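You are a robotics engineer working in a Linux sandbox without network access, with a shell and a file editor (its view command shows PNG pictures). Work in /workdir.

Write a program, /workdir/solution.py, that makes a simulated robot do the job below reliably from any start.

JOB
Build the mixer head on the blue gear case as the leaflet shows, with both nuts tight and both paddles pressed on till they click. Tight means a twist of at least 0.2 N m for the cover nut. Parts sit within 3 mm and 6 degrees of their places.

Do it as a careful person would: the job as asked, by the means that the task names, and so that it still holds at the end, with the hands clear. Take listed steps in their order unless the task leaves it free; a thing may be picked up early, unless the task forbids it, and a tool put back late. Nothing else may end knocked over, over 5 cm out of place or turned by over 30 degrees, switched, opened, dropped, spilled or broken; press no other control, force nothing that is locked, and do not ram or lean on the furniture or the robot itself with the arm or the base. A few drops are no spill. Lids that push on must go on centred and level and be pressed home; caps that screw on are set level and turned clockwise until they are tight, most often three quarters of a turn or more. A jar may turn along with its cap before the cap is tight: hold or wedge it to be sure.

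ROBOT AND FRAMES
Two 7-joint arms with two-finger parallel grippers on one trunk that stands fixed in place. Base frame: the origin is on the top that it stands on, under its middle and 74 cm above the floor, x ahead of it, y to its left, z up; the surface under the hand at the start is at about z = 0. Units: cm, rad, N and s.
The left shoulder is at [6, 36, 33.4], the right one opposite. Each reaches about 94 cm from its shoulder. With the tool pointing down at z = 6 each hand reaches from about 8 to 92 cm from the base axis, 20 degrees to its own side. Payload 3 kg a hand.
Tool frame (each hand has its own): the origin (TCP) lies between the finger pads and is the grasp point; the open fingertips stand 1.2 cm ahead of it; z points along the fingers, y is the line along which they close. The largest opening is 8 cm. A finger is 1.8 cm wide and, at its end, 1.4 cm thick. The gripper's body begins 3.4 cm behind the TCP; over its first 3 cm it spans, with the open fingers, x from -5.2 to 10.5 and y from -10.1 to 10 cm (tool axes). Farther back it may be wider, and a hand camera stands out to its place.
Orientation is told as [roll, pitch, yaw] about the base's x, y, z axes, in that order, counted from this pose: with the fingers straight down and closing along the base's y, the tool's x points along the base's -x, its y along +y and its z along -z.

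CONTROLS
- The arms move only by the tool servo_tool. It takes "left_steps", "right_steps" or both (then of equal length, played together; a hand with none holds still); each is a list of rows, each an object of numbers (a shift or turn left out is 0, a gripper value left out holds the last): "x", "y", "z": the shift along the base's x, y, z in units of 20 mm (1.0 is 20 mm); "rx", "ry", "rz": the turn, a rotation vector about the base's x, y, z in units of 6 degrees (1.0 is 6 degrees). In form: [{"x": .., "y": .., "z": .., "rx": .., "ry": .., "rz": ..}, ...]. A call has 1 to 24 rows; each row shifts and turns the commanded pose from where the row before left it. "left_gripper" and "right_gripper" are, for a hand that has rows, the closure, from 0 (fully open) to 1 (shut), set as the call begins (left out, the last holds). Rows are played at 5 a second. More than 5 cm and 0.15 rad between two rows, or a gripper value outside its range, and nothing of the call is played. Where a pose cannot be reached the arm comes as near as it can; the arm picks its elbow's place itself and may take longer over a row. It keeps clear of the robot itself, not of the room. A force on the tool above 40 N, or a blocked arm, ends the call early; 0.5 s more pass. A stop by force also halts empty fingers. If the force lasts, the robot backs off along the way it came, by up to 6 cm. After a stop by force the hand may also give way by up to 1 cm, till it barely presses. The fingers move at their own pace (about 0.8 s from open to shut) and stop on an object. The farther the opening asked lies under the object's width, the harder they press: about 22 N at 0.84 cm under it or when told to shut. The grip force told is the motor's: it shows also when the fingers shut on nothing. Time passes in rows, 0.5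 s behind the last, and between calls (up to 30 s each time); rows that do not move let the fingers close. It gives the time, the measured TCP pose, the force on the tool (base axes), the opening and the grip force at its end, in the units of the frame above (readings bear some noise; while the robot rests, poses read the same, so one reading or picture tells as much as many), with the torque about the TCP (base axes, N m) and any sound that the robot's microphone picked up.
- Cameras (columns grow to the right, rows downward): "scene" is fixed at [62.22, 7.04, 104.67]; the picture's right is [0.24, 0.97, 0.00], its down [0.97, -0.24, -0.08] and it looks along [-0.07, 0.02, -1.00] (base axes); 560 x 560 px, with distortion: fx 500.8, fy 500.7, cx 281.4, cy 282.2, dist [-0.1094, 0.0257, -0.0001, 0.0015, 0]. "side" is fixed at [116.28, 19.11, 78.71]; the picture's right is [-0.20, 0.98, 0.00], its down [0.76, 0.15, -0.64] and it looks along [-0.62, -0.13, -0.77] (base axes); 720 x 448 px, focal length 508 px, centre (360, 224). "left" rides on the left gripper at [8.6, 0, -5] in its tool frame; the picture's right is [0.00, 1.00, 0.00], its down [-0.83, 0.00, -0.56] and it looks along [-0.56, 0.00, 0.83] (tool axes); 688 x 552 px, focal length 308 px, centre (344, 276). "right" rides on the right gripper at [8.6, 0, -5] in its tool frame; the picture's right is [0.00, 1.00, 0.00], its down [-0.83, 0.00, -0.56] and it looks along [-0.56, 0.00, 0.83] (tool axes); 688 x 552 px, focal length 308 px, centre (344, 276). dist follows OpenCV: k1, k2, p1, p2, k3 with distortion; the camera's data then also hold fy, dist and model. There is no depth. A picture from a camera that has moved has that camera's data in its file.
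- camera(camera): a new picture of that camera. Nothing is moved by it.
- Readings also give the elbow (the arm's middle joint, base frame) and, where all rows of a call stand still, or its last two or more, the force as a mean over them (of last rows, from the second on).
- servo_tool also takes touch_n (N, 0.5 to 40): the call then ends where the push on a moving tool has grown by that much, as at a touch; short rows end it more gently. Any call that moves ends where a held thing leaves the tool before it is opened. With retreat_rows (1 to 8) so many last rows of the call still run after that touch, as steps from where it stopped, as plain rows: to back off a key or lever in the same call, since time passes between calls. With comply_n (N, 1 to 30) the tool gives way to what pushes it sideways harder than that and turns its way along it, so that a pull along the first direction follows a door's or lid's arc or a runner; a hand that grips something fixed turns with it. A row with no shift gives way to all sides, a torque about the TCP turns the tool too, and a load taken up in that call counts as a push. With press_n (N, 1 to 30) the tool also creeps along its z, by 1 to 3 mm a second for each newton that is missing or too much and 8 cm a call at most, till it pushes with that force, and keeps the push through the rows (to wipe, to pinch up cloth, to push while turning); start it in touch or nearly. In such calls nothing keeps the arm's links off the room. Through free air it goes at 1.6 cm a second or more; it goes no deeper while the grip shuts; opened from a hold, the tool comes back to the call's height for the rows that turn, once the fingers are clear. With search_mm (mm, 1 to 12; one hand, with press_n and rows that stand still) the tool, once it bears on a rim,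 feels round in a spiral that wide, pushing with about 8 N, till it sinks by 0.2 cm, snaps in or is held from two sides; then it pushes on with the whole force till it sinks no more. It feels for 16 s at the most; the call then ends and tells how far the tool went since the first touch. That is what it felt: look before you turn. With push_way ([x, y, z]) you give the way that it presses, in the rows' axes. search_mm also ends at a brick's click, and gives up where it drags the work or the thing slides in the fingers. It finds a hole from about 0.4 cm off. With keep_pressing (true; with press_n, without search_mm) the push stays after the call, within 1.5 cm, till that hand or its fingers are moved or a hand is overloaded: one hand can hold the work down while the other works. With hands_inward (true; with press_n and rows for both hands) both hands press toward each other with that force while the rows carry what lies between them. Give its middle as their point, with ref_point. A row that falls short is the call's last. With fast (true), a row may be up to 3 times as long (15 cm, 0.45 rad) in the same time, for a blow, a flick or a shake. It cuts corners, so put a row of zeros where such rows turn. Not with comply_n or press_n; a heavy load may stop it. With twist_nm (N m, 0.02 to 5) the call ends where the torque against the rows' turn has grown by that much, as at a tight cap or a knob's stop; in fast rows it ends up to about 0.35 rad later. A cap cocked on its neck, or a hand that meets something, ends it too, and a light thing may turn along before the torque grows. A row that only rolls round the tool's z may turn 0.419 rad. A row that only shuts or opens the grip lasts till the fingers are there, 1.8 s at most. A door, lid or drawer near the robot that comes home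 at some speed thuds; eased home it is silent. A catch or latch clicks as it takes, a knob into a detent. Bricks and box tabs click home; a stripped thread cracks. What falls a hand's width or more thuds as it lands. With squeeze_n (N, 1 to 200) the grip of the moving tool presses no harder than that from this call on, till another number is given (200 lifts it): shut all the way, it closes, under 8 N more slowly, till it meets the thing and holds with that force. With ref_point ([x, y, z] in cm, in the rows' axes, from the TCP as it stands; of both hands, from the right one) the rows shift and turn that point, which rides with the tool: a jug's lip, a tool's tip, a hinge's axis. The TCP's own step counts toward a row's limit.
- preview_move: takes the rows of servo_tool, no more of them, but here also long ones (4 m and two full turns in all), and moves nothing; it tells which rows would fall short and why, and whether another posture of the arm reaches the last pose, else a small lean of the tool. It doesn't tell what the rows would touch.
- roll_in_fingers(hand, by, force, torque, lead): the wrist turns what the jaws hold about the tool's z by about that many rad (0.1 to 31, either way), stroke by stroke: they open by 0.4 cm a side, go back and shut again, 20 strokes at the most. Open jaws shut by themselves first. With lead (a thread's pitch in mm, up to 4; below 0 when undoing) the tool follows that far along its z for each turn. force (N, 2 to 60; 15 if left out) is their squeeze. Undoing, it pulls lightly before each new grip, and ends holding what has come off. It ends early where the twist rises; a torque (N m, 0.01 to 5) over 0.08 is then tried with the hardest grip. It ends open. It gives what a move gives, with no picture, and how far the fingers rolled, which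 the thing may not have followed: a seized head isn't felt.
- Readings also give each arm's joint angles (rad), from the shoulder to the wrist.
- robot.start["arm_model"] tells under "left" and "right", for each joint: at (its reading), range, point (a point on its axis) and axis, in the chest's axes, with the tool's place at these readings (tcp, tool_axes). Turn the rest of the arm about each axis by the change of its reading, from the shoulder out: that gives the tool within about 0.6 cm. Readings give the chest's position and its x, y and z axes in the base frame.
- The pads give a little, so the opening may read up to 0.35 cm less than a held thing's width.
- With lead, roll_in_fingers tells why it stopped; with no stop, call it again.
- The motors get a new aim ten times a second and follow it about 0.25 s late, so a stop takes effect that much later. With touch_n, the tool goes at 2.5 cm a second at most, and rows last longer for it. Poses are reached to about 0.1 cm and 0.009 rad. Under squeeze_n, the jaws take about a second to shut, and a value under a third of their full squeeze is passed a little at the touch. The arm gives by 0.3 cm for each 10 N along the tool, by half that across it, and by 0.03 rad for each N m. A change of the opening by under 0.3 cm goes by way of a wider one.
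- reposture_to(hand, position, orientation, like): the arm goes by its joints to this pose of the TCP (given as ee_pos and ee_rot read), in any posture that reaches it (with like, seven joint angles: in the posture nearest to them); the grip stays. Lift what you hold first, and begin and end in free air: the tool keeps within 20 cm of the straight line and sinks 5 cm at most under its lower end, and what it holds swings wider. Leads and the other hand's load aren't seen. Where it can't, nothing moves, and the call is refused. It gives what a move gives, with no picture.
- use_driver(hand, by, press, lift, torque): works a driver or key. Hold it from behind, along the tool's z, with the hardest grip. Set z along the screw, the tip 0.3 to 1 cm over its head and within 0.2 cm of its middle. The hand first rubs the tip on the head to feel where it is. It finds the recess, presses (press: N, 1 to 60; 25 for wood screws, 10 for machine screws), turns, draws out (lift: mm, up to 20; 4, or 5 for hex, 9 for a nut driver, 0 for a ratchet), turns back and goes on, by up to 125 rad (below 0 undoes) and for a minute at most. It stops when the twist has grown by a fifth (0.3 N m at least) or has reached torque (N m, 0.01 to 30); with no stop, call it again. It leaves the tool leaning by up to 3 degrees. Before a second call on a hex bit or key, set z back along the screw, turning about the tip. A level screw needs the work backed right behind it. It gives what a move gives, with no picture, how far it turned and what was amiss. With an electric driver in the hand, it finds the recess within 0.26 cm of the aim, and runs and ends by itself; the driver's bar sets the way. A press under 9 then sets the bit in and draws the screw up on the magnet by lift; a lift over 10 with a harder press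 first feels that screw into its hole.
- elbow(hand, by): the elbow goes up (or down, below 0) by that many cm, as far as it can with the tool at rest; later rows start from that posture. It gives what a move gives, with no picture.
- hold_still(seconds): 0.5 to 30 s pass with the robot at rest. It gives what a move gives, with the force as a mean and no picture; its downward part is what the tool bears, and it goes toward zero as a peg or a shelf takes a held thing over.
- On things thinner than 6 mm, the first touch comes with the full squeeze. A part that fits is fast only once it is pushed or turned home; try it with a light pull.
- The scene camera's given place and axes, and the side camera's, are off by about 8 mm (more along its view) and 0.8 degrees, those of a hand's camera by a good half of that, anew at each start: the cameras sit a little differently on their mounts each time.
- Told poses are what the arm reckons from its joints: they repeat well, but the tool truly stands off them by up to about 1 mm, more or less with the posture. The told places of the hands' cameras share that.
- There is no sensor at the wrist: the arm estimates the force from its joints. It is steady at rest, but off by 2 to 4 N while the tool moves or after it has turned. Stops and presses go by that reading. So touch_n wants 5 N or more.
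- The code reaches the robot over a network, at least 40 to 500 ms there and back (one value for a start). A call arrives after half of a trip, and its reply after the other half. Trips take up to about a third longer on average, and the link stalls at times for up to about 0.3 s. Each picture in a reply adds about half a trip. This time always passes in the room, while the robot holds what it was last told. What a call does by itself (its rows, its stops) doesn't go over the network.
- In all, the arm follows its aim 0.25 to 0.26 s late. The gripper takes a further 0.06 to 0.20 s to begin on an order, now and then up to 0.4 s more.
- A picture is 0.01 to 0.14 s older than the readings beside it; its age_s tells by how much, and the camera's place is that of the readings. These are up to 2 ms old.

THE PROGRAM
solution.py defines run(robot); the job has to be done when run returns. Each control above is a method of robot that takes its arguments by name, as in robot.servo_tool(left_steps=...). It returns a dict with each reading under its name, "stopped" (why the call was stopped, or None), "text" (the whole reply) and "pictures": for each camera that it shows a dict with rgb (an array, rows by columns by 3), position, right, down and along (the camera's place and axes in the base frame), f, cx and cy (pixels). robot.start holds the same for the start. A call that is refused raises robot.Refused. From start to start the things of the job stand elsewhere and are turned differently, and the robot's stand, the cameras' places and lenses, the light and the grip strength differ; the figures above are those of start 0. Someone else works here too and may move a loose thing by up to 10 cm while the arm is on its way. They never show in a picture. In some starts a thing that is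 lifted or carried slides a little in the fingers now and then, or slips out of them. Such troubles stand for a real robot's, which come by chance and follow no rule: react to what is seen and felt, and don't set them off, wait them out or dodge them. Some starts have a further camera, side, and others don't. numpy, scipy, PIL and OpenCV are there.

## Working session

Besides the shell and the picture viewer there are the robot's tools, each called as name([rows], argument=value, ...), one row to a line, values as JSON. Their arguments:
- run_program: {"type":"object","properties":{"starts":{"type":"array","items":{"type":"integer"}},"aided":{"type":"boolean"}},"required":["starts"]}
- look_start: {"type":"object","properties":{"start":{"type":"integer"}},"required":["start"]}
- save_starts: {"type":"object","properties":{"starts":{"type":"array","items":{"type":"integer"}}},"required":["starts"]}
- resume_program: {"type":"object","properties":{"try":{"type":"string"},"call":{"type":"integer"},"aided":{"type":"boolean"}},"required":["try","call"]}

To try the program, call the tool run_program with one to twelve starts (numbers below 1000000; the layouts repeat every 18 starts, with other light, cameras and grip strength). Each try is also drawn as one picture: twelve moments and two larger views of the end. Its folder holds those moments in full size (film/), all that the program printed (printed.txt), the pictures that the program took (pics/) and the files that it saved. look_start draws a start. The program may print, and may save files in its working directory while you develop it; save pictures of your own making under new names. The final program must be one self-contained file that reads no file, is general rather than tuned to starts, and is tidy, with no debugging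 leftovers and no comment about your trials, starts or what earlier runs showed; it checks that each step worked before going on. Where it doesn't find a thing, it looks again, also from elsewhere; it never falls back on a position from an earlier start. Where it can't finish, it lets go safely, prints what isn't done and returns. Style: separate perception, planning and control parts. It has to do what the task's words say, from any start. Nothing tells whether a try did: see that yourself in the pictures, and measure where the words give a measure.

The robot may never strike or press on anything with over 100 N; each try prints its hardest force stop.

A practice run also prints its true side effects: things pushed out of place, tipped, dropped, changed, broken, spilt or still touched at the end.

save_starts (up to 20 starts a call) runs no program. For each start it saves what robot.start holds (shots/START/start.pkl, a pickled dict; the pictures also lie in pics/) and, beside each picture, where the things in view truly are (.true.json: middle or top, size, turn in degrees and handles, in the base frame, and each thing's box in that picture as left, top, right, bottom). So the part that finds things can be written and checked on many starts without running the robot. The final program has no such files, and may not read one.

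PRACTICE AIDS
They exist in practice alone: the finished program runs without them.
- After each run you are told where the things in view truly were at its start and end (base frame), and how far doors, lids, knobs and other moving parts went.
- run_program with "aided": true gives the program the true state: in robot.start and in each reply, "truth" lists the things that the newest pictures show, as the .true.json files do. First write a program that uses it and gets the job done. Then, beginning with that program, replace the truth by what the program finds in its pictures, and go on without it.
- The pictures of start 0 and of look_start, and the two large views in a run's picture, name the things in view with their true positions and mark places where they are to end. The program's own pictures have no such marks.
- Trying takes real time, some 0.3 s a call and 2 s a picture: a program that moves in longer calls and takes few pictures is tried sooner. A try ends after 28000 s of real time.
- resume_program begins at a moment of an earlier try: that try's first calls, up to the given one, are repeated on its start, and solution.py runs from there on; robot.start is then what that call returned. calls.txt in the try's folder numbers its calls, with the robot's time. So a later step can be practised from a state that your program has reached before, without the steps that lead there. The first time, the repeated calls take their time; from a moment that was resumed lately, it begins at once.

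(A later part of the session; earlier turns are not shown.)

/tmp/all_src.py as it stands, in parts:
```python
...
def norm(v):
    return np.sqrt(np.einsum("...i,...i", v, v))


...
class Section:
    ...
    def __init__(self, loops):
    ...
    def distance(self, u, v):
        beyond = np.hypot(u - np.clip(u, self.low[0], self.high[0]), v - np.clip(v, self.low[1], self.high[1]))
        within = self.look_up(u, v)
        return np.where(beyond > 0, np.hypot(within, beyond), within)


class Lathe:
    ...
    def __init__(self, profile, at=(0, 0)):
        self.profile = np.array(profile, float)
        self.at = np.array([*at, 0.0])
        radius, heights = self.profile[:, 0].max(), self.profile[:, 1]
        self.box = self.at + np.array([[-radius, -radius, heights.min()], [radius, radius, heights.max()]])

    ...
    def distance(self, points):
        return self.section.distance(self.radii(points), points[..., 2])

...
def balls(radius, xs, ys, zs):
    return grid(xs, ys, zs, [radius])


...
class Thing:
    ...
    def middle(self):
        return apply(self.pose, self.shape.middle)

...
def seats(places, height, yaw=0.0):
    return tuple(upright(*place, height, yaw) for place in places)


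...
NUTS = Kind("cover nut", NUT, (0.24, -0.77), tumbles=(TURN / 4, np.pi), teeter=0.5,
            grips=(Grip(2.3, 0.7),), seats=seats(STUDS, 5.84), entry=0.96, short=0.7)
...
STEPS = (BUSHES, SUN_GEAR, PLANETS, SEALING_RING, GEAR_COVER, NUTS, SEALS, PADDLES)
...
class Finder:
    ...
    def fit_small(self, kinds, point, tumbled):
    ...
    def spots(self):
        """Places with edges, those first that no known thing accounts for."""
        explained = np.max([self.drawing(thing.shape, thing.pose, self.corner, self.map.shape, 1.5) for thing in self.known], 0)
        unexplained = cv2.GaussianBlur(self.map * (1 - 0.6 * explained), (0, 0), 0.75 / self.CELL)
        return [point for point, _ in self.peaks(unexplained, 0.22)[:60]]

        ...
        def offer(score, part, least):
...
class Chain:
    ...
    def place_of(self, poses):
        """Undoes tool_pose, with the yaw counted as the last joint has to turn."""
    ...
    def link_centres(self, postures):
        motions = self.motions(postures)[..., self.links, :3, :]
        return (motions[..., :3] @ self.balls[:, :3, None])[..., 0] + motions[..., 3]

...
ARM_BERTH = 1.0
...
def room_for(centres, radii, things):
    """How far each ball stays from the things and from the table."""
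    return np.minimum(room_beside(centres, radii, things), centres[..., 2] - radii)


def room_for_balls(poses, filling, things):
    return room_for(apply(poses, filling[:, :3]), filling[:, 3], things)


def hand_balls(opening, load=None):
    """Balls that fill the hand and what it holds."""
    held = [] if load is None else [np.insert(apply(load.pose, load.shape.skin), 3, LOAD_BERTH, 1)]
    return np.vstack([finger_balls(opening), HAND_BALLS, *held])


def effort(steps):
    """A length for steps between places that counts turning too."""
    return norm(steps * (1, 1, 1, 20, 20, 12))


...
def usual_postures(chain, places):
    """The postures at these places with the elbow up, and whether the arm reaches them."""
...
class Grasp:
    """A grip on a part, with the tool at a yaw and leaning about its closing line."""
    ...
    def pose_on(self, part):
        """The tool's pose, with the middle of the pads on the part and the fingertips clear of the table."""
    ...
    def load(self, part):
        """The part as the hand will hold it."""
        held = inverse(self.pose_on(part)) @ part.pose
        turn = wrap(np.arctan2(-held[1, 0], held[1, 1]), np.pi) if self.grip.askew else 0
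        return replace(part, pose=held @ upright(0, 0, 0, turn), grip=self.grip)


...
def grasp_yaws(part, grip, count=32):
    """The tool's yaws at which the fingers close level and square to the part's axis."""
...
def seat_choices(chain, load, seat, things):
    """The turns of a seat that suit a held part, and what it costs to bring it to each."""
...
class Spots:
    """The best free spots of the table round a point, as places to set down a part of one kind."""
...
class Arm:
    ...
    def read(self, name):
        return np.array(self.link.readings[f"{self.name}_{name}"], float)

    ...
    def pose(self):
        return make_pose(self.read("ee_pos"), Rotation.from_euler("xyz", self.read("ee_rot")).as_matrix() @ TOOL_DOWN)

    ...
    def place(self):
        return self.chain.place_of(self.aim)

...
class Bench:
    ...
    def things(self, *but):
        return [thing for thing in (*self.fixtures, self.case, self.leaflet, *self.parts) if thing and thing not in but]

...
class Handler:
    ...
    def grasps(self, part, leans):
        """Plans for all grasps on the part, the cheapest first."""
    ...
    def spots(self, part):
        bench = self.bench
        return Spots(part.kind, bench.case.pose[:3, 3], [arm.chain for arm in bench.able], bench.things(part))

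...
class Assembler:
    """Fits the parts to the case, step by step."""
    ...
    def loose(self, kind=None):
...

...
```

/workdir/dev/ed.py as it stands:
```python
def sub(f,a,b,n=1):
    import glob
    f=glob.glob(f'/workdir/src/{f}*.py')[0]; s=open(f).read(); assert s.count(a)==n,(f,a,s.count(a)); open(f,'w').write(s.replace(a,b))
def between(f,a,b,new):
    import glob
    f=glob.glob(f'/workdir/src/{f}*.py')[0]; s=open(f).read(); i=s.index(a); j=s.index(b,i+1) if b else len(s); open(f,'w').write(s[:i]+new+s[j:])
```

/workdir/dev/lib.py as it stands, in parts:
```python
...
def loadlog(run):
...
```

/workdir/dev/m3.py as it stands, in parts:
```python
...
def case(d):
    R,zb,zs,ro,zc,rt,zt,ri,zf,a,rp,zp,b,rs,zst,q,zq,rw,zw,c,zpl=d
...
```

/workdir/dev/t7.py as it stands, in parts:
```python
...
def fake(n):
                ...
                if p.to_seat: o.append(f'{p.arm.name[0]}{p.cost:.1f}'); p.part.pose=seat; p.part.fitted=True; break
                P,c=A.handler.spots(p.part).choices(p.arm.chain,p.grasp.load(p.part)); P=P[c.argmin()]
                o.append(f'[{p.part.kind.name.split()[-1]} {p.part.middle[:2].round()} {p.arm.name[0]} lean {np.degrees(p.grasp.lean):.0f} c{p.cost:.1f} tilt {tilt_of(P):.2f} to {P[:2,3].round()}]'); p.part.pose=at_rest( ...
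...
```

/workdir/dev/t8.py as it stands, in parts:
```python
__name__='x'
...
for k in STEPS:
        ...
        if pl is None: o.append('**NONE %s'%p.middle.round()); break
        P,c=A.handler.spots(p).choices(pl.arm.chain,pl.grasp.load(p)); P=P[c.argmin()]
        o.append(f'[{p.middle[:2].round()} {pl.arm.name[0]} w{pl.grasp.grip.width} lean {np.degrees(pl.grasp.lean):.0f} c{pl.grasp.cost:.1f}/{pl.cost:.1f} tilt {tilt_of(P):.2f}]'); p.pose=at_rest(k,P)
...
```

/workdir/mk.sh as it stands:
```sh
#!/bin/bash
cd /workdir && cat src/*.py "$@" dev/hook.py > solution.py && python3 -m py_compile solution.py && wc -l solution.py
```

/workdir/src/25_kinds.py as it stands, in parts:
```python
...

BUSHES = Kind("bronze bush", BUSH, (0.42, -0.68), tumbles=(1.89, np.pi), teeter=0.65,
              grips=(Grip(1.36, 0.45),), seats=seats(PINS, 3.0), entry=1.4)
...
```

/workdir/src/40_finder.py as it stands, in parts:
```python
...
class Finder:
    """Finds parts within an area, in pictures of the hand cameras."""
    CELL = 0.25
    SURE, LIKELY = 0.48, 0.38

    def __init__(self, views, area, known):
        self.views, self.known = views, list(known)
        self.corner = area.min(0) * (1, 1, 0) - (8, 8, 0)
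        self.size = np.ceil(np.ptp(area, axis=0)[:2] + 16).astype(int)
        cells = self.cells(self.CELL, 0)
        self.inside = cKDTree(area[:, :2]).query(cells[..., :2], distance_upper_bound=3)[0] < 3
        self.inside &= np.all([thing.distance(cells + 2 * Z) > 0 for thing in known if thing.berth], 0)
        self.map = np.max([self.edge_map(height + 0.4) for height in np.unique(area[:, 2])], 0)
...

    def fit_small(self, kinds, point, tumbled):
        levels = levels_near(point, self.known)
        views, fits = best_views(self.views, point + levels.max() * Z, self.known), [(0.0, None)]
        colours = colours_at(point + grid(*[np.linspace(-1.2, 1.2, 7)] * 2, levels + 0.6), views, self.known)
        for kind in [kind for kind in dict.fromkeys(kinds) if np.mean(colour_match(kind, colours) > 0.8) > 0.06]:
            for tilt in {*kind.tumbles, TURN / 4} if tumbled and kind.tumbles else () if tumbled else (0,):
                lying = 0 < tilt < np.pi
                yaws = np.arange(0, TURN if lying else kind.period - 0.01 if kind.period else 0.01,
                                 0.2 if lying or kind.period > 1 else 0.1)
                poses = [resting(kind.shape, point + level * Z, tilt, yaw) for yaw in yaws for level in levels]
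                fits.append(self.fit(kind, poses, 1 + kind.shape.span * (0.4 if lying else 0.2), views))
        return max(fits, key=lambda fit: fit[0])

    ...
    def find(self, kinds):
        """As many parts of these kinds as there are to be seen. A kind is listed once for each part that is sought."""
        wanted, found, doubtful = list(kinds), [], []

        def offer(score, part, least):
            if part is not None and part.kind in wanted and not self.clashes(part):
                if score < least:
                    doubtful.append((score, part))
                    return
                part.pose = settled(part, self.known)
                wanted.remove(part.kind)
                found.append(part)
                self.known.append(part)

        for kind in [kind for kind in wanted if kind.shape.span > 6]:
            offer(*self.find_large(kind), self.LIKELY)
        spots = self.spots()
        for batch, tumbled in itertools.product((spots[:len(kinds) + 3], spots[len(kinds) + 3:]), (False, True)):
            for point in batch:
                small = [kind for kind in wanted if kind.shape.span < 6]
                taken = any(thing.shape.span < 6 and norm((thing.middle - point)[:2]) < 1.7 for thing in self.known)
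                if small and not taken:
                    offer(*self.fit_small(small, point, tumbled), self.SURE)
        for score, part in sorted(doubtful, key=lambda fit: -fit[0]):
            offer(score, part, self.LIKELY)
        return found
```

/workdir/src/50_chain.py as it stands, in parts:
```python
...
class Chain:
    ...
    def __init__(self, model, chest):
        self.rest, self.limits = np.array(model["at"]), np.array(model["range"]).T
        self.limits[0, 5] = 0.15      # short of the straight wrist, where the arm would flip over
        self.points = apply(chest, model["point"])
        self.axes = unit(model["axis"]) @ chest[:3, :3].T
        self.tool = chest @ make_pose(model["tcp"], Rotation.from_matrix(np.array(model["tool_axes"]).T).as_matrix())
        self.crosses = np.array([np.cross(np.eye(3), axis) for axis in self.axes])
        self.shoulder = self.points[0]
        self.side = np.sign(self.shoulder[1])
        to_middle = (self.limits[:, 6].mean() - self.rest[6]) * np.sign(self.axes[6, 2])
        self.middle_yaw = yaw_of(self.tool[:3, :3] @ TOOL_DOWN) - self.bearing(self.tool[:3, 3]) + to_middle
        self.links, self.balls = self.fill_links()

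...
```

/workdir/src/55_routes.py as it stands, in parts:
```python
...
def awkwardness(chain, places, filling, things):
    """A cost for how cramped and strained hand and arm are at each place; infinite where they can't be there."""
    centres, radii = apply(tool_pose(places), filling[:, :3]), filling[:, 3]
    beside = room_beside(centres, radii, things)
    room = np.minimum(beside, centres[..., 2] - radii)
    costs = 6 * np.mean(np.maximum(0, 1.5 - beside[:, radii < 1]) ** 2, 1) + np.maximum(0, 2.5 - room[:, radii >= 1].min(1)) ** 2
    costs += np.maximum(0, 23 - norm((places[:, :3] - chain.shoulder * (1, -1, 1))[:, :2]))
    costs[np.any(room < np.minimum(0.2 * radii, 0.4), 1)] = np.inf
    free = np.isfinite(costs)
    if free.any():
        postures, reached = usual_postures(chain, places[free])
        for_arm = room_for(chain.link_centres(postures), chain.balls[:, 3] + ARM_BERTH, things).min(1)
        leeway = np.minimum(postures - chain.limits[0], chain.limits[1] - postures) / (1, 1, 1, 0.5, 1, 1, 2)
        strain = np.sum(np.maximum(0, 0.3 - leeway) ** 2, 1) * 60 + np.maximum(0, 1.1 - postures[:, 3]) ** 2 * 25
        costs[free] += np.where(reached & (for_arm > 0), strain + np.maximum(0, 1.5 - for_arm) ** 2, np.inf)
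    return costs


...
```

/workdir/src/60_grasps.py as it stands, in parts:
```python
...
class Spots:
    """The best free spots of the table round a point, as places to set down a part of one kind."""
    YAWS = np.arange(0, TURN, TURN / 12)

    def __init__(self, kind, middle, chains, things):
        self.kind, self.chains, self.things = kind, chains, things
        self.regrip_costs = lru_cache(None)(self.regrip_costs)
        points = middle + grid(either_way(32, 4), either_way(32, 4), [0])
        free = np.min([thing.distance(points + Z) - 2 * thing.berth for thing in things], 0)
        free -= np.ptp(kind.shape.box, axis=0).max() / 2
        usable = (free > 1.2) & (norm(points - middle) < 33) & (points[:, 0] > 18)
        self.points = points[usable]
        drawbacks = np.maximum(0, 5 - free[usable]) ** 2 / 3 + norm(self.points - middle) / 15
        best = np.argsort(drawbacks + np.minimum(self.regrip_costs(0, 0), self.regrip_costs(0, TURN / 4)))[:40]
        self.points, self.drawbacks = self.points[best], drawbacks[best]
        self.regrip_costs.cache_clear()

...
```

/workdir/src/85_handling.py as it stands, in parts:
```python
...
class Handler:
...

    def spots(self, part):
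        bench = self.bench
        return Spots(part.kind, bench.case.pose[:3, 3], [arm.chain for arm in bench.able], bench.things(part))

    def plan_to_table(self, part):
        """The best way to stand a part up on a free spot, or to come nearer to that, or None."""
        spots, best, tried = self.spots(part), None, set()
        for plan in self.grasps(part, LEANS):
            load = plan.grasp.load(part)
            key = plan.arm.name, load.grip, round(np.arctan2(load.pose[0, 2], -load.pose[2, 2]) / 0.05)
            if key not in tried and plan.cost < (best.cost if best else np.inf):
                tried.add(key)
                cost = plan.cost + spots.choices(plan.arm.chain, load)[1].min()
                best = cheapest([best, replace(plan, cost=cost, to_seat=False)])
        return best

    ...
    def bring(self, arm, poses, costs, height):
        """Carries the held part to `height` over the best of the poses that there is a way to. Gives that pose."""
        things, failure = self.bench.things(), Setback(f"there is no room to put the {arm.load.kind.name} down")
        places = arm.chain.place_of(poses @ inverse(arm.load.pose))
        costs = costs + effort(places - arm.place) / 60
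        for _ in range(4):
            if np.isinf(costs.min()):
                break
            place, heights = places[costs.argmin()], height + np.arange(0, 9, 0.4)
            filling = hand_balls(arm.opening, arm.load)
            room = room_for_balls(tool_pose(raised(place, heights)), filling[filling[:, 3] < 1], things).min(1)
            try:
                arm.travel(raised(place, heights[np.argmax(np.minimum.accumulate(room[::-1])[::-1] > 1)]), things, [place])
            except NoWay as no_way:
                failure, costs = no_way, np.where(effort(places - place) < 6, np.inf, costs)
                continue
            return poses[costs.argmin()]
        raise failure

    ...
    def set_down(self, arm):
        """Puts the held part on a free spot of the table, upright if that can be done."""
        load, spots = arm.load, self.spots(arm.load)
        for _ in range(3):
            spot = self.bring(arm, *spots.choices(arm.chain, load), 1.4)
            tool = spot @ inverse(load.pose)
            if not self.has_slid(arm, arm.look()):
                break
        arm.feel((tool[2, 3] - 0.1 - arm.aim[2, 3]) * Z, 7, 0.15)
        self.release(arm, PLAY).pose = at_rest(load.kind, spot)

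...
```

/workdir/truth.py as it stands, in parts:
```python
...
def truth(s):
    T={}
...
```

```bash
cd /workdir && python3 - <<'E'
exec(open('dev/ed.py').read())
sub('55','(1, 1, 1, 0.5, 1, 1, 2)','(1, 1, 1, 0.5, 1, 0.4, 2)')
sub('85','effort(places - arm.place) / 60','effort(places - arm.place) / 30')
E
(python3 dev/t7.py 3 4 5 6 > /tmp/a.txt &  python3 dev/t7.py 1 2 8 9 > /tmp/b.txt; wait); cat /tmp/a.txt /tmp/b.txt
```

```text
3 52s l4.5 l4.5 [gear [11. 10.] l lean -25 c3.0 tilt 0.00 to [ 38. -33.]] l0.8 l0.8 r1.2 r4.2 [paddle [ 57. -28.] r lean 5 c30.3 tilt 1.73 to [33.  1.]] r3.5 r2.5 r2.1 l6.3 r9.4 r0.0 [paddle [30.  3.] r lean 50 c11.0 tilt 0.00 to [26. -1.]] l0.7
4 39s r4.4 r4.6 [gear [81.  3.] l lean -15 c2.5 tilt 0.00 to [55. 14.]] l0.4 l0.2 [gear [93. 18.] l lean 40 c7.4 tilt 0.00 to [59. 14.]] l0.2 [ring [ 84. -27.] r lean 10 c6.9 tilt 0.00 to [63. 18.]] r4.3 l2.8 l3.7 [nut [28. -1.] l lean -5 c1.2 tilt 0.00 to [59. 14.]] l1.2 l4.8 r5.1 r0.0 [paddle [16. 11.] r lean -20 c2.6 tilt 0.00 to [39. -2.]] r0.0
5 23s l3.8 l4.0 l0.6 l0.1 [gear [ 8. -5.] l lean 40 c4.4 tilt 0.00 to [30.  6.]] r0.9 r4.2 r2.7 r1.5 l2.2 l4.7 r5.5 r0.0 [paddle [86.  5.] l lean -35 c5.1 tilt 0.00 to [26.  2.]] l0.4
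6 25s l3.7 l3.1 l1.7 l0.5 l0.9 r7.7 l2.8 r2.1 r3.5 r5.1 l5.3 r0.7 [paddle [  8. -17.] r lean 35 c6.5 tilt 0.00 to [29. -2.]] r0.0
1 27s r5.0 r5.1 [gear [85. 10.] l lean -20 c2.9 tilt 0.00 to [41. 18.]] r1.1 r1.3 l1.6 l4.2 l2.1 r2.1 r2.2 [seal [11. 12.] r lean 20 c2.7 tilt 0.00 to [ 33. -10.]] l4.9 [seal [ 2. -8.] r lean 50 c13.0 tilt 0.15 to [ 33. -10.]] l4.9 r0.7 r1.1
2 25s [bush [19.  2.] r lean 10 c2.5 tilt 0.00 to [ 37. -18.]] l3.7 [bush [ 20. -24.] r lean 40 c4.6 tilt 0.00 to [ 33. -18.]] l3.7 l0.4 l1.9 [gear [ 8. -7.] l lean 35 c3.4 tilt 0.00 to [ 37. -14.]] l0.2 [ring [ 8. 20.] l lean 35 c4.2 tilt 0.00 to [ 33. -18.]] l4.1 l2.1 l2.0 l2.9 r5.0 r7.9 r0.0 r0.0
8 52s l4.2 r5.1 [gear [  7. -11.] l lean 35 c3.6 tilt 0.00 to [ 41. -14.]] l0.4 r1.1 l2.0 r6.9 r2.5 r1.4 r1.7 r4.2 [seal [82.  3.] l lean -20 c6.5 tilt 0.00 to [57.  6.]] l4.2 l0.7 [paddle [66. -4.] l lean -5 c29.0 tilt 1.73 to [ 27. -11.]] [paddle [ 29. -14.] l lean -20 c4.7 tilt 0.00 to [ 45. -18.]] l0.0
9 18s l3.7 l4.3 r1.1 r0.2 l0.9 r5.0 r2.8 r2.1 r2.0 r6.4 l8.9 l0.7 [paddle [86. 22.] l lean -15 c2.0 tilt 0.00 to [31.  2.]] l0.0
```

```bash
cd /workdir && python3 - <<'E'
exec(open('dev/ed.py').read())
sub('60','''    """The best free spots of the table round a point, as places to set down a part of one kind."""''','''    """The best free spots of the table round the case, as places to set down a part that comes from `origin`."""''')
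sub('60','def __init__(self, kind, middle, chains, things):','def __init__(self, kind, origin, middle, chains, things):')
sub('60','''norm(self.points - middle) / 15
''','''norm(self.points - middle) / 20
        drawbacks += norm(self.points - origin) / 20
''')
sub('85','''    def spots(self, part):
        bench = self.bench
        return Spots(part.kind, bench.case.pose[:3, 3],''','''    def spots(self, part, origin):
        bench = self.bench
        return Spots(part.kind, origin, bench.case.pose[:3, 3],''')
sub('85','self.spots(part), None','self.spots(part, part.middle), None')
sub('85','self.spots(arm.load)','self.spots(arm.load, arm.place[:3])')
sub('85','effort(places - arm.place) / 30','effort(places - arm.place) / 45')
E
sed -i 's/spots(p.part)/spots(p.part,p.part.middle)/' dev/t7.py; sed -i 's/spots(p)/spots(p,p.middle)/' dev/t8.py
cat > /tmp/d1.py <<'E'
__name__='x'
exec(open('/workdir/dev/t7.py').read())
b=fake(4); A=Assembler(b)
for k in STEPS[:5]:
    for p,s in zip(A.loose(k),k.seats): p.pose=b.case.pose@s; p.fitted=True
N=sorted(A.loose(NUTS),key=lambda p:p.middle[0]); print([p.middle for p in N], b.case.pose)
N[1].pose=b.case.pose@NUTS.seats[0]; N[1].fitted=True
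p=N[0]
for pl in A.handler.grasps(p,[0.])[:10]:
    print(pl.arm.name,pl.cost,seat_choices(pl.arm.chain,pl.grasp.load(p),b.case.pose@NUTS.seats[1],b.things(p))[1].min())
E
python3 /tmp/d1.py
```

```text
[array([28.1 , -0.78,  0.9 ]), array([49.78,  5.43,  0.9 ])] [[ 1.    0.    0.   58.99]
 [-0.    1.    0.   -2.08]
 [ 0.    0.    1.    0.  ]
 [ 0.    0.    0.    1.  ]]
```

```bash
cd /workdir && cat >> /tmp/d1.py <<'E'
for q in b.things(p): print(getattr(getattr(q,'kind',None),'name',''),q.middle, q.distance(p.middle))
for arm in b.arms:
  for y in grasp_yaws(p,NUTS.grips[0],16):
    gr=Grasp(NUTS.grips[0],y,0); P=gr.pose_on(p); f=hand_balls(2.3+1.2); pl=arm.chain.place_of(P[None]); q,ok=usual_postures(arm.chain,pl)
    print(arm.name,round(y,2),room_for_balls(P,f,b.things(p)).min().round(2),ok,q,room_for(arm.chain.link_centres(q), arm.chain.balls[:, 3] + ARM_BERTH, b.things(p)).min().round(2))
E
python3 /tmp/d1.py
```

```text
[array([28.1 , -0.78,  0.9 ]), array([49.78,  5.43,  0.9 ])] [[ 1.    0.    0.   58.99]
 [-0.    1.    0.   -2.08]
 [ 0.    0.    1.    0.  ]
 [ 0.    0.    0.    1.  ]]
 [-3.  0. 35.] 21.445253043812567
 [ 3.74 35.99 20.5 ] 31.234219379279665
 [  3.74 -36.01  20.5 ] 29.92801640338563
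 [58.99 -2.08  3.4 ] 21.941425587443
 [ 48.6 -26.8  13.3] 15.058990775186324
paddle holder [20.94  3.61  1.2 ] 2.3030776846198555
sealing ring [58.99 -2.08  4.6 ] 23.478390677166686
gear cover [58.99 -2.08  6.12] 23.69154040423569
planet gear [62.19 -2.09  6.05] 31.02267390266946
planet gear [55.79 -2.08  6.05] 24.66950132201325
sun gear [58.99 -2.08  5.15] 28.257287228260033
shaft seal [ 28.39 -11.18   0.45] 8.210155122929953
shaft seal [38.2  20.81  0.45] 21.614028181564347
mixing paddle [16.07 10.94  3.61] 14.705235796602496
bronze bush [62.19 -2.09  3.75] 32.09032773951969
bronze bush [55.79 -2.08  3.75] 25.70798219825561
mixing paddle [21.05  5.16  4.81] 7.175627505343206
cover nut [59.    2.32  6.74] 29.274470340463562
left 0.0 0.7 [False] [[ 1.13  0.4  -0.07  2.58  0.16  0.18  0.91]] 3.0
left 0.39 -0.91 [False] [[ 1.15  0.41 -0.08  2.58  0.2   0.18  1.27]] 3.0
left 0.79 -1.45 [False] [[ 1.17  0.41 -0.09  2.58  0.23  0.18  1.64]] 3.0
left 1.18 -0.45 [False] [[ 1.19  0.41 -0.11  2.58  0.27  0.18  2.01]] 3.0
left 1.57 -0.19 [False] [[ 0.87  0.41  0.11  2.58 -0.26  0.18 -3.49]] 3.0
left 1.96 -0.19 [False] [[ 0.89  0.41  0.09  2.58 -0.22  0.18 -3.12]] 3.0
left 2.36 0.13 [False] [[ 0.91  0.41  0.08  2.58 -0.19  0.18 -2.76]] 3.0
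left 2.75 0.7 [False] [[ 0.93  0.4   0.06  2.58 -0.15  0.18 -2.39]] 3.0
left 3.14 0.7 [False] [[ 0.96  0.4   0.05  2.58 -0.12  0.18 -2.02]] 3.0
left 3.53 -0.91 [False] [[ 0.98  0.4   0.03  2.58 -0.08  0.18 -1.66]] 3.0
left 3.93 -1.45 [False] [[ 1.    0.4   0.02  2.58 -0.05  0.18 -1.29]] 3.0
left 4.32 -0.45 [False] [[ 1.02  0.4   0.01  2.58 -0.01  0.18 -0.92]] 3.0
left 4.71 -0.19 [False] [[ 1.04  0.4  -0.01  2.58  0.02  0.18 -0.56]] 3.0
left 5.11 -0.6 [False] [[ 1.06  0.4  -0.02  2.58  0.06  0.18 -0.19]] 3.0
left 5.5 -2.12 [False] [[ 1.09  0.4  -0.04  2.58  0.09  0.18  0.17]] 3.0
left 5.89 -0.81 [False] [[ 1.11  0.4  -0.05  2.58  0.13  0.18  0.54]] 3.0
right 0.0 0.7 [False] [[ 1.1   0.39 -0.06  2.62  0.16  0.18  0.89]] 3.0
right 0.39 -0.91 [False] [[ 1.08  0.39 -0.04  2.62  0.12  0.18  0.53]] 3.0
right 0.79 -1.45 [False] [[ 1.06  0.39 -0.03  2.62  0.09  0.18  0.16]] 3.0
right 1.18 -0.45 [False] [[ 1.04  0.39 -0.02  2.62  0.05  0.18 -0.21]] 3.0
right 1.57 -0.19 [False] [[ 1.02  0.39 -0.01  2.62  0.02  0.18 -0.57]] 3.0
right 1.96 -0.19 [False] [[ 1.    0.39  0.01  2.62 -0.02  0.18 -0.94]] 3.0
right 2.36 0.13 [False] [[ 0.98  0.39  0.02  2.62 -0.05  0.18 -1.31]] 3.0
right 2.75 0.7 [False] [[ 0.96  0.39  0.03  2.62 -0.09  0.18 -1.68]] 3.0
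right 3.14 0.7 [False] [[ 0.94  0.39  0.04  2.62 -0.12  0.18 -2.04]] 3.0
right 3.53 -0.91 [False] [[ 0.92  0.39  0.06  2.62 -0.15  0.18 -2.41]] 3.0
right 3.93 -1.45 [False] [[ 0.9   0.39  0.07  2.62 -0.19  0.18 -2.78]] 3.0
right 4.32 -0.45 [False] [[ 0.88  0.39  0.08  2.62 -0.22  0.18 -3.14]] 3.0
right 4.71 -0.19 [False] [[ 0.86  0.39  0.09  2.62 -0.26  0.18 -3.51]] 3.0
right 5.11 -0.6 [False] [[ 1.16  0.39 -0.1   2.62  0.26  0.18  1.99]] 3.0
right 5.5 -2.12 [False] [[ 1.14  0.39 -0.08  2.62  0.23  0.18  1.63]] 3.0
right 5.89 -0.81 [False] [[ 1.12  0.39 -0.07  2.62  0.19  0.18  1.26]] 3.0
```

```bash
cd /workdir && cat > /tmp/d2.py <<'E'
exec(open('/workdir/dev/lib.py').read())
for d in sorted(glob.glob('/workdir/runs/02[12]_start*')):
    r=os.path.basename(d)
    try: L=loadlog(r)
    except Exception as e: continue
    for h in('left','right'):
        Q=np.array([e['readings'][h+'_joint angles'] for e in L['log']]); 
        idx=np.flatnonzero((Q[:,5]<0.2)|(abs(Q[:,4])>1.2))
        for g in np.split(idx,np.flatnonzero(np.diff(idx)>1)+1):
            if len(g):
                i=g[Q[g,5].argmin()]; e=L['log'][i]
                print(r,h,g[0]+1,g[-1]+1,'j6min %.2f'%Q[i,5],'j5 %.2f..%.2f'%(Q[g,4].min(),Q[g,4].max()),np.array(e['readings'][h+'_ee_pos']),np.array(e['readings'][h+'_ee_rot'][:2]),[w for w in e['where'] if w in('take','set_down','survey','fit','free_hand')])
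E
python3 /tmp/d2.py
```

```text
022_start1 left 142 149 j6min -0.11 j5 -0.84..-0.81 [44.88 18.19  2.93] [ 0.   -0.35] ['set_down']
022_start1 right 93 99 j6min 1.00 j5 1.21..1.23 [ 67.59 -17.63   1.62] [0. 0.] ['take']
022_start1 right 240 246 j6min 0.01 j5 -0.31..-0.27 [26.3  -8.49  2.18] [-0. -0.] ['take']
022_start1 right 263 269 j6min 0.06 j5 0.16..0.18 [29.54 -7.55  2.19] [ 0. -0.] ['take']
022_start1 right 373 380 j6min 0.05 j5 -0.07..-0.04 [ 32.86 -10.04   2.31] [0.   0.02] ['free_hand', 'set_down']
022_start1 right 383 389 j6min 0.06 j5 0.34..0.39 [ 33.03 -10.14   1.87] [-0. -0.] ['take']
022_start1 right 475 481 j6min 0.12 j5 0.35..0.38 [28.98 -2.18  1.41] [-0.   -0.01] ['take']
022_start1 right 491 507 j6min 0.35 j5 1.43..2.69 [ 1.74 -8.59  6.23] [ 0.   -0.53] ['take']
022_start1 right 510 516 j6min 0.13 j5 0.43..0.47 [28.79 -1.99  1.38] [ 0. -0.] ['take']
022_start12 left 91 97 j6min 0.58 j5 -1.38..-1.22 [37.32  6.5   3.73] [ 0. -0.] ['take']
022_start12 left 129 135 j6min 0.10 j5 0.11..0.12 [27.02  2.02  1.67] [ 0. -0.] ['take']
022_start12 left 147 153 j6min 0.02 j5 0.33..0.60 [34.8  20.57  2.71] [ 0. -0.] ['take']
022_start12 left 570 577 j6min -0.42 j5 -0.38..-0.32 [31.06  2.24  7.29] [ 0.   -0.61] ['set_down']
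022_start12 right 427 436 j6min 0.18 j5 -2.21..-1.54 [60.59 -4.55 12.01] [0.01 0.61] ['set_down']
022_start12 right 511 536 j6min 0.05 j5 -2.42..-1.26 [28.17  6.85 12.98] [-0.27 -0.52] ['take']
022_start15 left 207 213 j6min 0.08 j5 -0.57..-0.17 [27.71  9.44  3.46] [-0. -0.] ['take']
022_start15 left 274 276 j6min 0.19 j5 -0.22..-0.22 [29.6   1.22  3.4 ] [0. 0.] ['take']
022_start15 right 126 142 j6min 0.16 j5 1.41..2.26 [  9.94 -12.36   3.71] [ 0.   -0.26] ['take']
022_start15 right 145 151 j6min 0.02 j5 0.41..0.46 [ 33.   -13.85   1.63] [-0.  0.] ['take']
022_start16 left 187 194 j6min 0.16 j5 -2.47..-1.77 [35.46  2.57  5.6 ] [ 0.01 -0.32] ['free_hand', 'set_down']
022_start16 left 197 203 j6min 0.74 j5 -1.35..-1.24 [35.06  2.67  3.38] [ 0. -0.] ['take']
022_start16 left 237 243 j6min 0.53 j5 -1.31..-1.26 [25.8  -0.49  1.44] [-0.01 -0.  ] ['take']
022_start16 left 534 541 j6min 0.13 j5 -1.69..-1.45 [35.82  2.02 10.02] [ 0.01 -0.35] ['set_down']
022_start3 left 75 77 j6min 1.54 j5 -1.29..-1.29 [41.07 35.98 20.02] [0. 0.] ['survey']
022_start3 left 129 137 j6min 0.11 j5 2.34..2.61 [10.51  9.67  5.97] [ 0.   -0.35] ['take']
022_start3 right 171 177 j6min -0.37 j5 1.38..2.27 [ 29.71 -30.13   6.34] [-0.01  0.1 ] ['set_down']
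022_start4 left 140 147 j6min -0.12 j5 -0.91..-0.87 [54.84 14.11  3.03] [-0.   -0.35] ['set_down']
022_start4 left 209 217 j6min 0.33 j5 -2.45..-1.73 [38.89 10.04  9.55] [ 0.38 -0.08] ['take']
022_start5 left 564 571 j6min 0.09 j5 -0.58..-0.55 [65.99  2.17  5.76] [ 0.01 -0.52] ['set_down']
022_start5 right 252 259 j6min 0.08 j5 -0.27..-0.24 [26.52 -2.47  1.69] [-0.06 -0.01] ['free_hand', 'set_down']
022_start5 right 302 308 j6min 0.09 j5 0.48..0.55 [ 38.75 -17.49   1.94] [0. 0.] ['take']
022_start8 left 89 95 j6min 0.02 j5 0.25..0.28 [25.    5.75  1.64] [ 0. -0.] ['take']
022_start8 right 307 309 j6min 0.20 j5 -0.14..-0.14 [ 45.07 -17.87   3.36] [ 0. -0.] ['take']
022_start8 right 327 329 j6min 0.19 j5 -0.07..-0.05 [ 45.03 -17.9    3.36] [ 0. -0.] ['free_hand', 'set_down']
022_start8 right 336 338 j6min 0.19 j5 -0.09..-0.09 [ 45.   -17.87   3.44] [ 0. -0.] ['take']
022_start8 right 356 358 j6min 0.19 j5 -0.08..-0.08 [ 45.07 -17.97   3.38] [ 0. -0.] ['free_hand', 'set_down']
022_start8 right 365 367 j6min 0.20 j5 -0.08..-0.08 [ 45.16 -17.98   3.39] [0. 0.] ['take']
022_start8 right 385 387 j6min 0.20 j5 -0.07..-0.07 [ 45.04 -18.03   3.39] [0. 0.] ['free_hand', 'set_down']
022_start8 right 394 396 j6min 0.20 j5 -0.08..-0.08 [ 45.05 -18.05   3.44] [0. 0.] ['take']
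022_start8 right 414 416 j6min 0.19 j5 -0.08..-0.08 [ 45.08 -17.99   3.46] [0.01 0.  ] ['free_hand', 'set_down']
022_start8 right 423 425 j6min 0.20 j5 -0.11..-0.11 [ 45.1  -18.01   3.39] [-0. -0.] ['take']
022_start8 right 443 445 j6min 0.20 j5 -0.10..-0.10 [ 45.06 -17.93   3.39] [0. 0.] ['free_hand', 'set_down']
022_start8 right 453 454 j6min 0.19 j5 -0.11..-0.11 [ 45.14 -17.92   3.4 ] [-0.   -0.01] ['take']
022_start8 right 472 474 j6min 0.20 j5 -0.09..-0.09 [ 45.11 -17.95   3.4 ] [0. 0.] ['free_hand', 'set_down']
022_start8 right 481 483 j6min 0.20 j5 -0.09..-0.09 [ 44.99 -17.99   3.46] [0. 0.] ['take']
022_start8 right 501 503 j6min 0.20 j5 -0.10..-0.10 [ 45.11 -17.98   3.45] [0. 0.] ['free_hand', 'set_down']
022_start8 right 510 512 j6min 0.20 j5 -0.10..-0.10 [ 45.17 -17.97   3.45] [ 0. -0.] ['take']
022_start8 right 530 532 j6min 0.20 j5 -0.08..-0.08 [ 45.01 -17.93   3.43] [0.01 0.  ] ['free_hand', 'set_down']
022_start8 right 539 541 j6min 0.20 j5 -0.10..-0.10 [ 44.96 -17.94   3.42] [0. 0.] ['take']
022_start8 right 559 561 j6min 0.19 j5 -0.09..-0.09 [ 44.97 -17.93   3.42] [0. 0.] ['free_hand', 'set_down']
```

```bash
cd /workdir && python3 - <<'E'
exec(open('dev/ed.py').read())
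sub('55','(1, 1, 1, 0.5, 1, 0.4, 2)','(1, 1, 1, 0.5, 1, 1, 2)')
sub('50','self.limits[0, 5] = 0.15      # short of the straight wrist, where the arm would flip over','self.limits[0, 5] = -0.1      # farther past the straight wrist, the arm may flip over')
between('40','''            for tilt in {*kind.tumbles''','''                lying = 0''','''            for tilt in kind.tumbles if tumbled else [0]:
''')
sub('25','tumbles=(1.89, np.pi)','tumbles=(1.89, np.pi)')
E
grep -n "tumbles" src/*.py; (python3 dev/t7.py 3 4 5 6 > /tmp/a.txt &  python3 dev/t7.py 1 2 8 9 > /tmp/b.txt; wait); cat /tmp/a.txt /tmp/b.txt; python3 - <<'E'
import sys; sys.path.insert(0,'/workdir')
from truth import truth
for n in range(18):
    print(n,[(t['name'],t['tilt'],t['centre']) for t in truth(n) if t['tilt']>3 and t['name']!='leaflet'])
E
```

```text
src/25_kinds.py:22:    tumbles: tuple = ()             # tilts at which it can come to rest, other than upright
src/25_kinds.py:47:BUSHES = Kind("bronze bush", BUSH, (0.42, -0.68), tumbles=(1.89, np.pi), teeter=0.65,
src/25_kinds.py:49:SUN_GEAR = Kind("sun gear", SUN, (0.03, 0.04), (-3, -0.7), TOOTH, tumbles=(1.93,), teeter=0.65,
src/25_kinds.py:51:PLANETS = Kind("planet gear", PLANET, (0.04, 0), (-0.8, 3), TOOTH, tumbles=(1.8,), teeter=0.5,
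src/25_kinds.py:57:NUTS = Kind("cover nut", NUT, (0.24, -0.77), tumbles=(TURN / 4, np.pi), teeter=0.5,
src/25_kinds.py:59:SEALS = Kind("shaft seal", SEAL, (0.6, -0.19), tumbles=(TURN / 4,), teeter=0.8,
src/25_kinds.py:61:PADDLES = Kind("mixing paddle", PADDLE, (0.03, -0.05), period=np.pi, tumbles=(1.73,),
src/40_finder.py:120:            for tilt in kind.tumbles if tumbled else [0]:
src/60_grasps.py:111:    return 0 if tilt <= kind.teeter else min(kind.tumbles or [0], key=lambda tumble: abs(tumble - tilt))
src/60_grasps.py:157:        tilts = sorted([*np.arange(0, np.pi, 0.15), *self.kind.tumbles], key=self.drawback)
3 50s l4.5 l4.5 [gear [11. 10.] l lean -20 c2.7 tilt 0.00 to [22. 11.]] r1.1 r0.1 r0.5 r4.2 [paddle [ 57. -28.] r lean 5 c31.2 tilt 1.73 to [ 32. -30.]] r3.3 r1.8 r2.1 l6.3 r9.3 r0.0 [paddle [ 34. -33.] r lean -20 c6.0 tilt 0.00 to [ 34. -33.]] l1.4
4 34s l3.9 l4.3 [gear [81.  3.] l lean 15 c2.0 tilt 0.00 to [75. -2.]] r1.3 l0.9 [gear [93. 18.] l lean -40 c8.5 tilt 0.00 to [67. 14.]] l0.2 [ring [ 84. -27.] r lean 10 c8.0 tilt 0.00 to [ 83. -10.]] r4.6 l2.8 l1.4 l3.6 l4.8 r5.1 r0.0 [paddle [16. 11.] r lean -20 c3.5 tilt 0.00 to [35.  6.]] r0.0
5 23s l3.8 l4.0 l0.6 l0.1 [gear [ 8. -5.] l lean 40 c5.2 tilt 0.00 to [26. -2.]] l0.2 r4.9 r2.7 r1.5 l2.2 l4.7 r5.5 r0.0 [paddle [86.  5.] l lean 35 c6.0 tilt 0.00 to [66.  6.]] l0.0
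6 18s l3.7 l3.1 l1.7 l0.5 l0.9 r7.7 l2.8 r2.1 r3.5 r5.1 l5.3 l0.0 [paddle [  8. -17.] r lean 35 c8.1 tilt 0.00 to [ 29. -10.]] r0.0
1 35s r5.0 r5.1 [gear [85. 10.] l lean 20 c4.2 tilt 0.00 to [69. -6.]] l0.9 l0.8 r2.0 r4.4 l2.8 r2.1 r2.2 [seal [11. 12.] r lean 20 c3.5 tilt 0.00 to [29.  2.]] r4.2 [seal [ 2. -8.] r lean -30 c9.2 tilt 0.15 to [25. -6.]] l4.9 r0.7 r1.1
2 29s r6.2 [bush [ 20. -24.] r lean 40 c4.1 tilt 0.00 to [ 25. -18.]] l4.0 l0.4 l0.1 [gear [ 8. -7.] l lean 35 c4.0 tilt 0.00 to [21. -6.]] l0.2 [ring [ 8. 20.] l lean 35 c5.2 tilt 0.00 to [21. -2.]] l4.1 l2.1 l2.0 l2.9 r5.0 r7.9 r0.0 r0.0
8 46s r3.7 r3.5 [gear [  7. -11.] l lean 35 c4.7 tilt 0.00 to [ 25. -14.]] l0.4 l0.1 r1.2 r6.2 r2.5 r1.4 r1.7 r4.2 [seal [82.  3.] l lean -20 c7.5 tilt 0.00 to [57.  6.]] l4.2 l0.7 [paddle [66. -4.] l lean -10 c29.2 tilt 1.73 to [61. -1.]] [paddle [61.  2.] l lean -20 c6.0 tilt 0.00 to [61. -2.]] l0.0
9 16s l3.7 l4.3 r1.1 r0.1 r0.8 r4.2 r2.8 r2.1 r2.0 r6.4 l8.9 l0.7 [paddle [86. 22.] l lean -15 c3.4 tilt 0.00 to [67. 10.]] l0.0
0 []
1 []
2 []
3 [('mixing paddle', 91, [56.7, -27.7, 1.1])]
4 []
5 []
6 []
7 []
8 [('mixing paddle', 99, [65.8, -4.1, 0.9])]
9 []
10 [('mixing paddle', 99, [47.8, -10.4, 0.9])]
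11 []
12 []
13 []
14 [('mixing paddle', 99, [68.3, -14.1, 0.9])]
15 []
16 []
17 []
```

```bash
cd /workdir && python3 - <<'E'
exec(open('dev/ed.py').read())
sub('40','''    SURE, LIKELY = 0.48, 0.38
''','''    BEYOND_DOUBT, SURE, LIKELY = 0.6, 0.48, 0.38
''')
sub('40','def fit_small(self, kinds, point, tumbled):','''def fit_small(self, kinds, point, stance):
        """The best fit at the point among parts that are "upright", "at rest" on a level surface or "propped" anyhow."""''')
sub('40','''            for tilt in kind.tumbles if tumbled else [0]:
''','''            for tilt in {"upright": [0], "at rest": [0, *kind.tumbles], "propped": np.arange(0.2, 3, 0.2)}[stance]:
''')
between('40','''        spots = self.spots()
        for batch''','''        for score, part in sorted(doubtful''','''        clear, faint = np.split(np.reshape(self.spots(), (-1, 3)), [len(kinds) + 3])
        for spots, stance in ((clear, "upright"), (clear, "at rest"), (faint, "upright"), (faint, "at rest"), (clear, "propped")):
            for point in spots:
                small = [kind for kind in wanted if kind.shape.span < 6]
                taken = any(thing.shape.span < 6 and norm((thing.middle - point)[:2]) < 1.7 for thing in self.known)
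                if small and not taken:
                    offer(*self.fit_small(small, point, stance), self.BEYOND_DOUBT if stance == "upright" else self.SURE)
''')
E
cat dev/t6.py; (python3 dev/t6.py 3 8 1 4 > /tmp/a.txt &  python3 dev/t6.py 0 2 5 9 > /tmp/b.txt; wait); cat /tmp/a.txt /tmp/b.txt | cut -c1-250
```

```text
exec(open('/workdir/dev/lib.py').read())
VERB='-v' in sys.argv
_fit=Finder.fit; FITS=[]
def fit(self,kind,poses,radius,views):
    sc,p=_fit(self,kind,poses,radius,views)
    if p: FITS.append((sc,p,np.median(colours_at(apply(p.pose,p.shape.flesh),views,self.known),0),support(p.shape,p.pose,views,self.known)))
    return sc,p
Finder.fit=fit
for s in sys.argv[1:]:
    if s[0]=='-': continue
    n=int(s.split('start')[-1]); L,V,fx=surveyed(int(s) if s.isdigit() else s); t=time.time(); FITS.clear()
    b=Bench.__new__(Bench); b.fixtures=fx[:3]; b.case,b.leaflet=fx[3:]
    F=Finder([v for v in V if v.tool is not None],b.work_area(4),fx); P=F.find([PADDLE_HOLDER]+[k for k in STEPS for _ in k.seats])
    T=truth(n%18); o=[]
    def err(p): return min([norm(np.array(t['centre'])-p.middle) for t in T if t['name']==p.kind.name] or [0])
    for p in P:
        sc,_,col,su=[f for f in FITS if f[1] is p][0]
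        o.append(f"{p.kind.name[:7]} {sc:.2f}"+(f"/{su:.2f} {col}" if VERB else '')+(f" ERR {err(p):.1f} {p.middle}" if err(p)>.35 else '')+(f" tilt {tilt_of(p.pose):.2f}" if tilt_of(p.pose)>.1 else ''))
    wrong=sorted([(round(sc,2),p.kind.name[:7],str(p.middle.round())) for sc,p,_,_ in FITS if err(p)>1.5],reverse=True)[:3]
    print(s,len(P),'%.0fs'%(time.time()-t),'; '.join(sorted(o)),'\n    wrong',[(float(a),b,c) for a,b,c in wrong],flush=True)
    pickle.dump([(p.kind.name,p.pose) for p in P],open(f'/tmp/found{n}.pkl','wb'))
3 14 67s bronze  0.72; bronze  0.73; cover n 0.66; cover n 0.74; gear co 0.64; mixing  0.52 tilt 1.69; mixing  0.64; paddle  0.60; planet  0.48; planet  0.61; sealing 0.75; shaft s 0.79; shaft s 0.79; sun gea 0.54 
    wrong [(0.42, 'sun gea', '[27. -4.  2.]'), (0.35, 'planet ', '[11. 10.  3.]'), (0.35, 'planet ', '[11. 10.  3.]')]
8 14 10s bronze  0.75; bronze  0.77; cover n 0.74; cover n 0.83; gear co 0.74; mixing  0.58 tilt 1.76; mixing  0.63; paddle  0.69; planet  0.58; planet  0.60; sealing 0.64; shaft s 0.63; shaft s 0.79; sun gea 0.58 
    wrong [(0.42, 'sun gea', '[29. 15.  2.]'), (0.39, 'sealing', '[59.  6.  0.]'), (0.36, 'mixing ', '[  8. -28.   6.]')]
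1 14 9s bronze  0.68; bronze  0.80; cover n 0.62; cover n 0.70; gear co 0.79; mixing  0.66; mixing  0.67; paddle  0.69; planet  0.55; planet  0.55; sealing 0.70; shaft s 0.63; shaft s 0.74; sun gea 0.56 
    wrong [(0.39, 'sun gea', '[78. -5.  2.]'), (0.39, 'sun gea', '[78. -5.  2.]'), (0.35, 'sun gea', '[77.  2.  2.]')]
4 14 10s bronze  0.56 ERR 0.4 [48.87 18.81  0.76]; bronze  0.61; cover n 0.51; cover n 0.69; gear co 0.65; mixing  0.61; mixing  0.68; paddle  0.55; planet  0.51; planet  0.53; sealing 0.66; shaft s 0.76; shaft s 0.85; sun gea 0.48 
    wrong [(0.38, 'sun gea', '[69. 14.  2.]'), (0.38, 'sun gea', '[69. 14.  2.]'), (0.36, 'sealing', '[41. -8.  0.]')]
0 14 8s bronze  0.63; bronze  0.69; cover n 0.70; cover n 0.77; gear co 0.76; mixing  0.60; mixing  0.69; paddle  0.58; planet  0.54; planet  0.57; sealing 0.72; shaft s 0.69; shaft s 0.87; sun gea 0.59 
    wrong [(0.36, 'sun gea', '[77. 26.  2.]'), (0.36, 'sun gea', '[77. 26.  2.]'), (0.35, 'sun gea', '[81. 17.  2.]')]
2 14 9s bronze  0.71; bronze  0.76; cover n 0.60; cover n 0.72; gear co 0.63; mixing  0.60; mixing  0.71; paddle  0.67; planet  0.54; planet  0.56; sealing 0.55; shaft s 0.74; shaft s 0.84; sun gea 0.58 
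    wrong [(0.4, 'sun gea', '[ 8. -7.  2.]'), (0.4, 'sun gea', '[ 8. -7.  2.]'), (0.38, 'planet ', '[30. -6.  3.]')]
5 14 7s bronze  0.74; bronze  0.77; cover n 0.65; cover n 0.68; gear co 0.64; mixing  0.64; mixing  0.66; paddle  0.63; planet  0.58; planet  0.62; sealing 0.62; shaft s 0.73; shaft s 0.80; sun gea 0.59 
    wrong [(0.42, 'planet ', '[ 32. -11.   3.]'), (0.4, 'sun gea', '[ 8. -5.  2.]'), (0.4, 'sun gea', '[ 8. -5.  2.]')]
9 14 9s bronze  0.71; bronze  0.73; cover n 0.60; cover n 0.66; gear co 0.67; mixing  0.64; mixing  0.66; paddle  0.63; planet  0.55; planet  0.56; sealing 0.67; shaft s 0.72; shaft s 0.80; sun gea 0.60 
    wrong [(0.37, 'sun gea', '[36. -1.  2.]'), (0.37, 'sun gea', '[36. -1.  2.]'), (0.37, 'planet ', '[40. 16.  3.]')]
```

```bash
cd /workdir && ./mk.sh && du -sh runs && df -h /workdir | tail -1
```

```text
2251 solution.py
2.7G	runs
/dev/vda        252G  4.2G   78G   6% /
```

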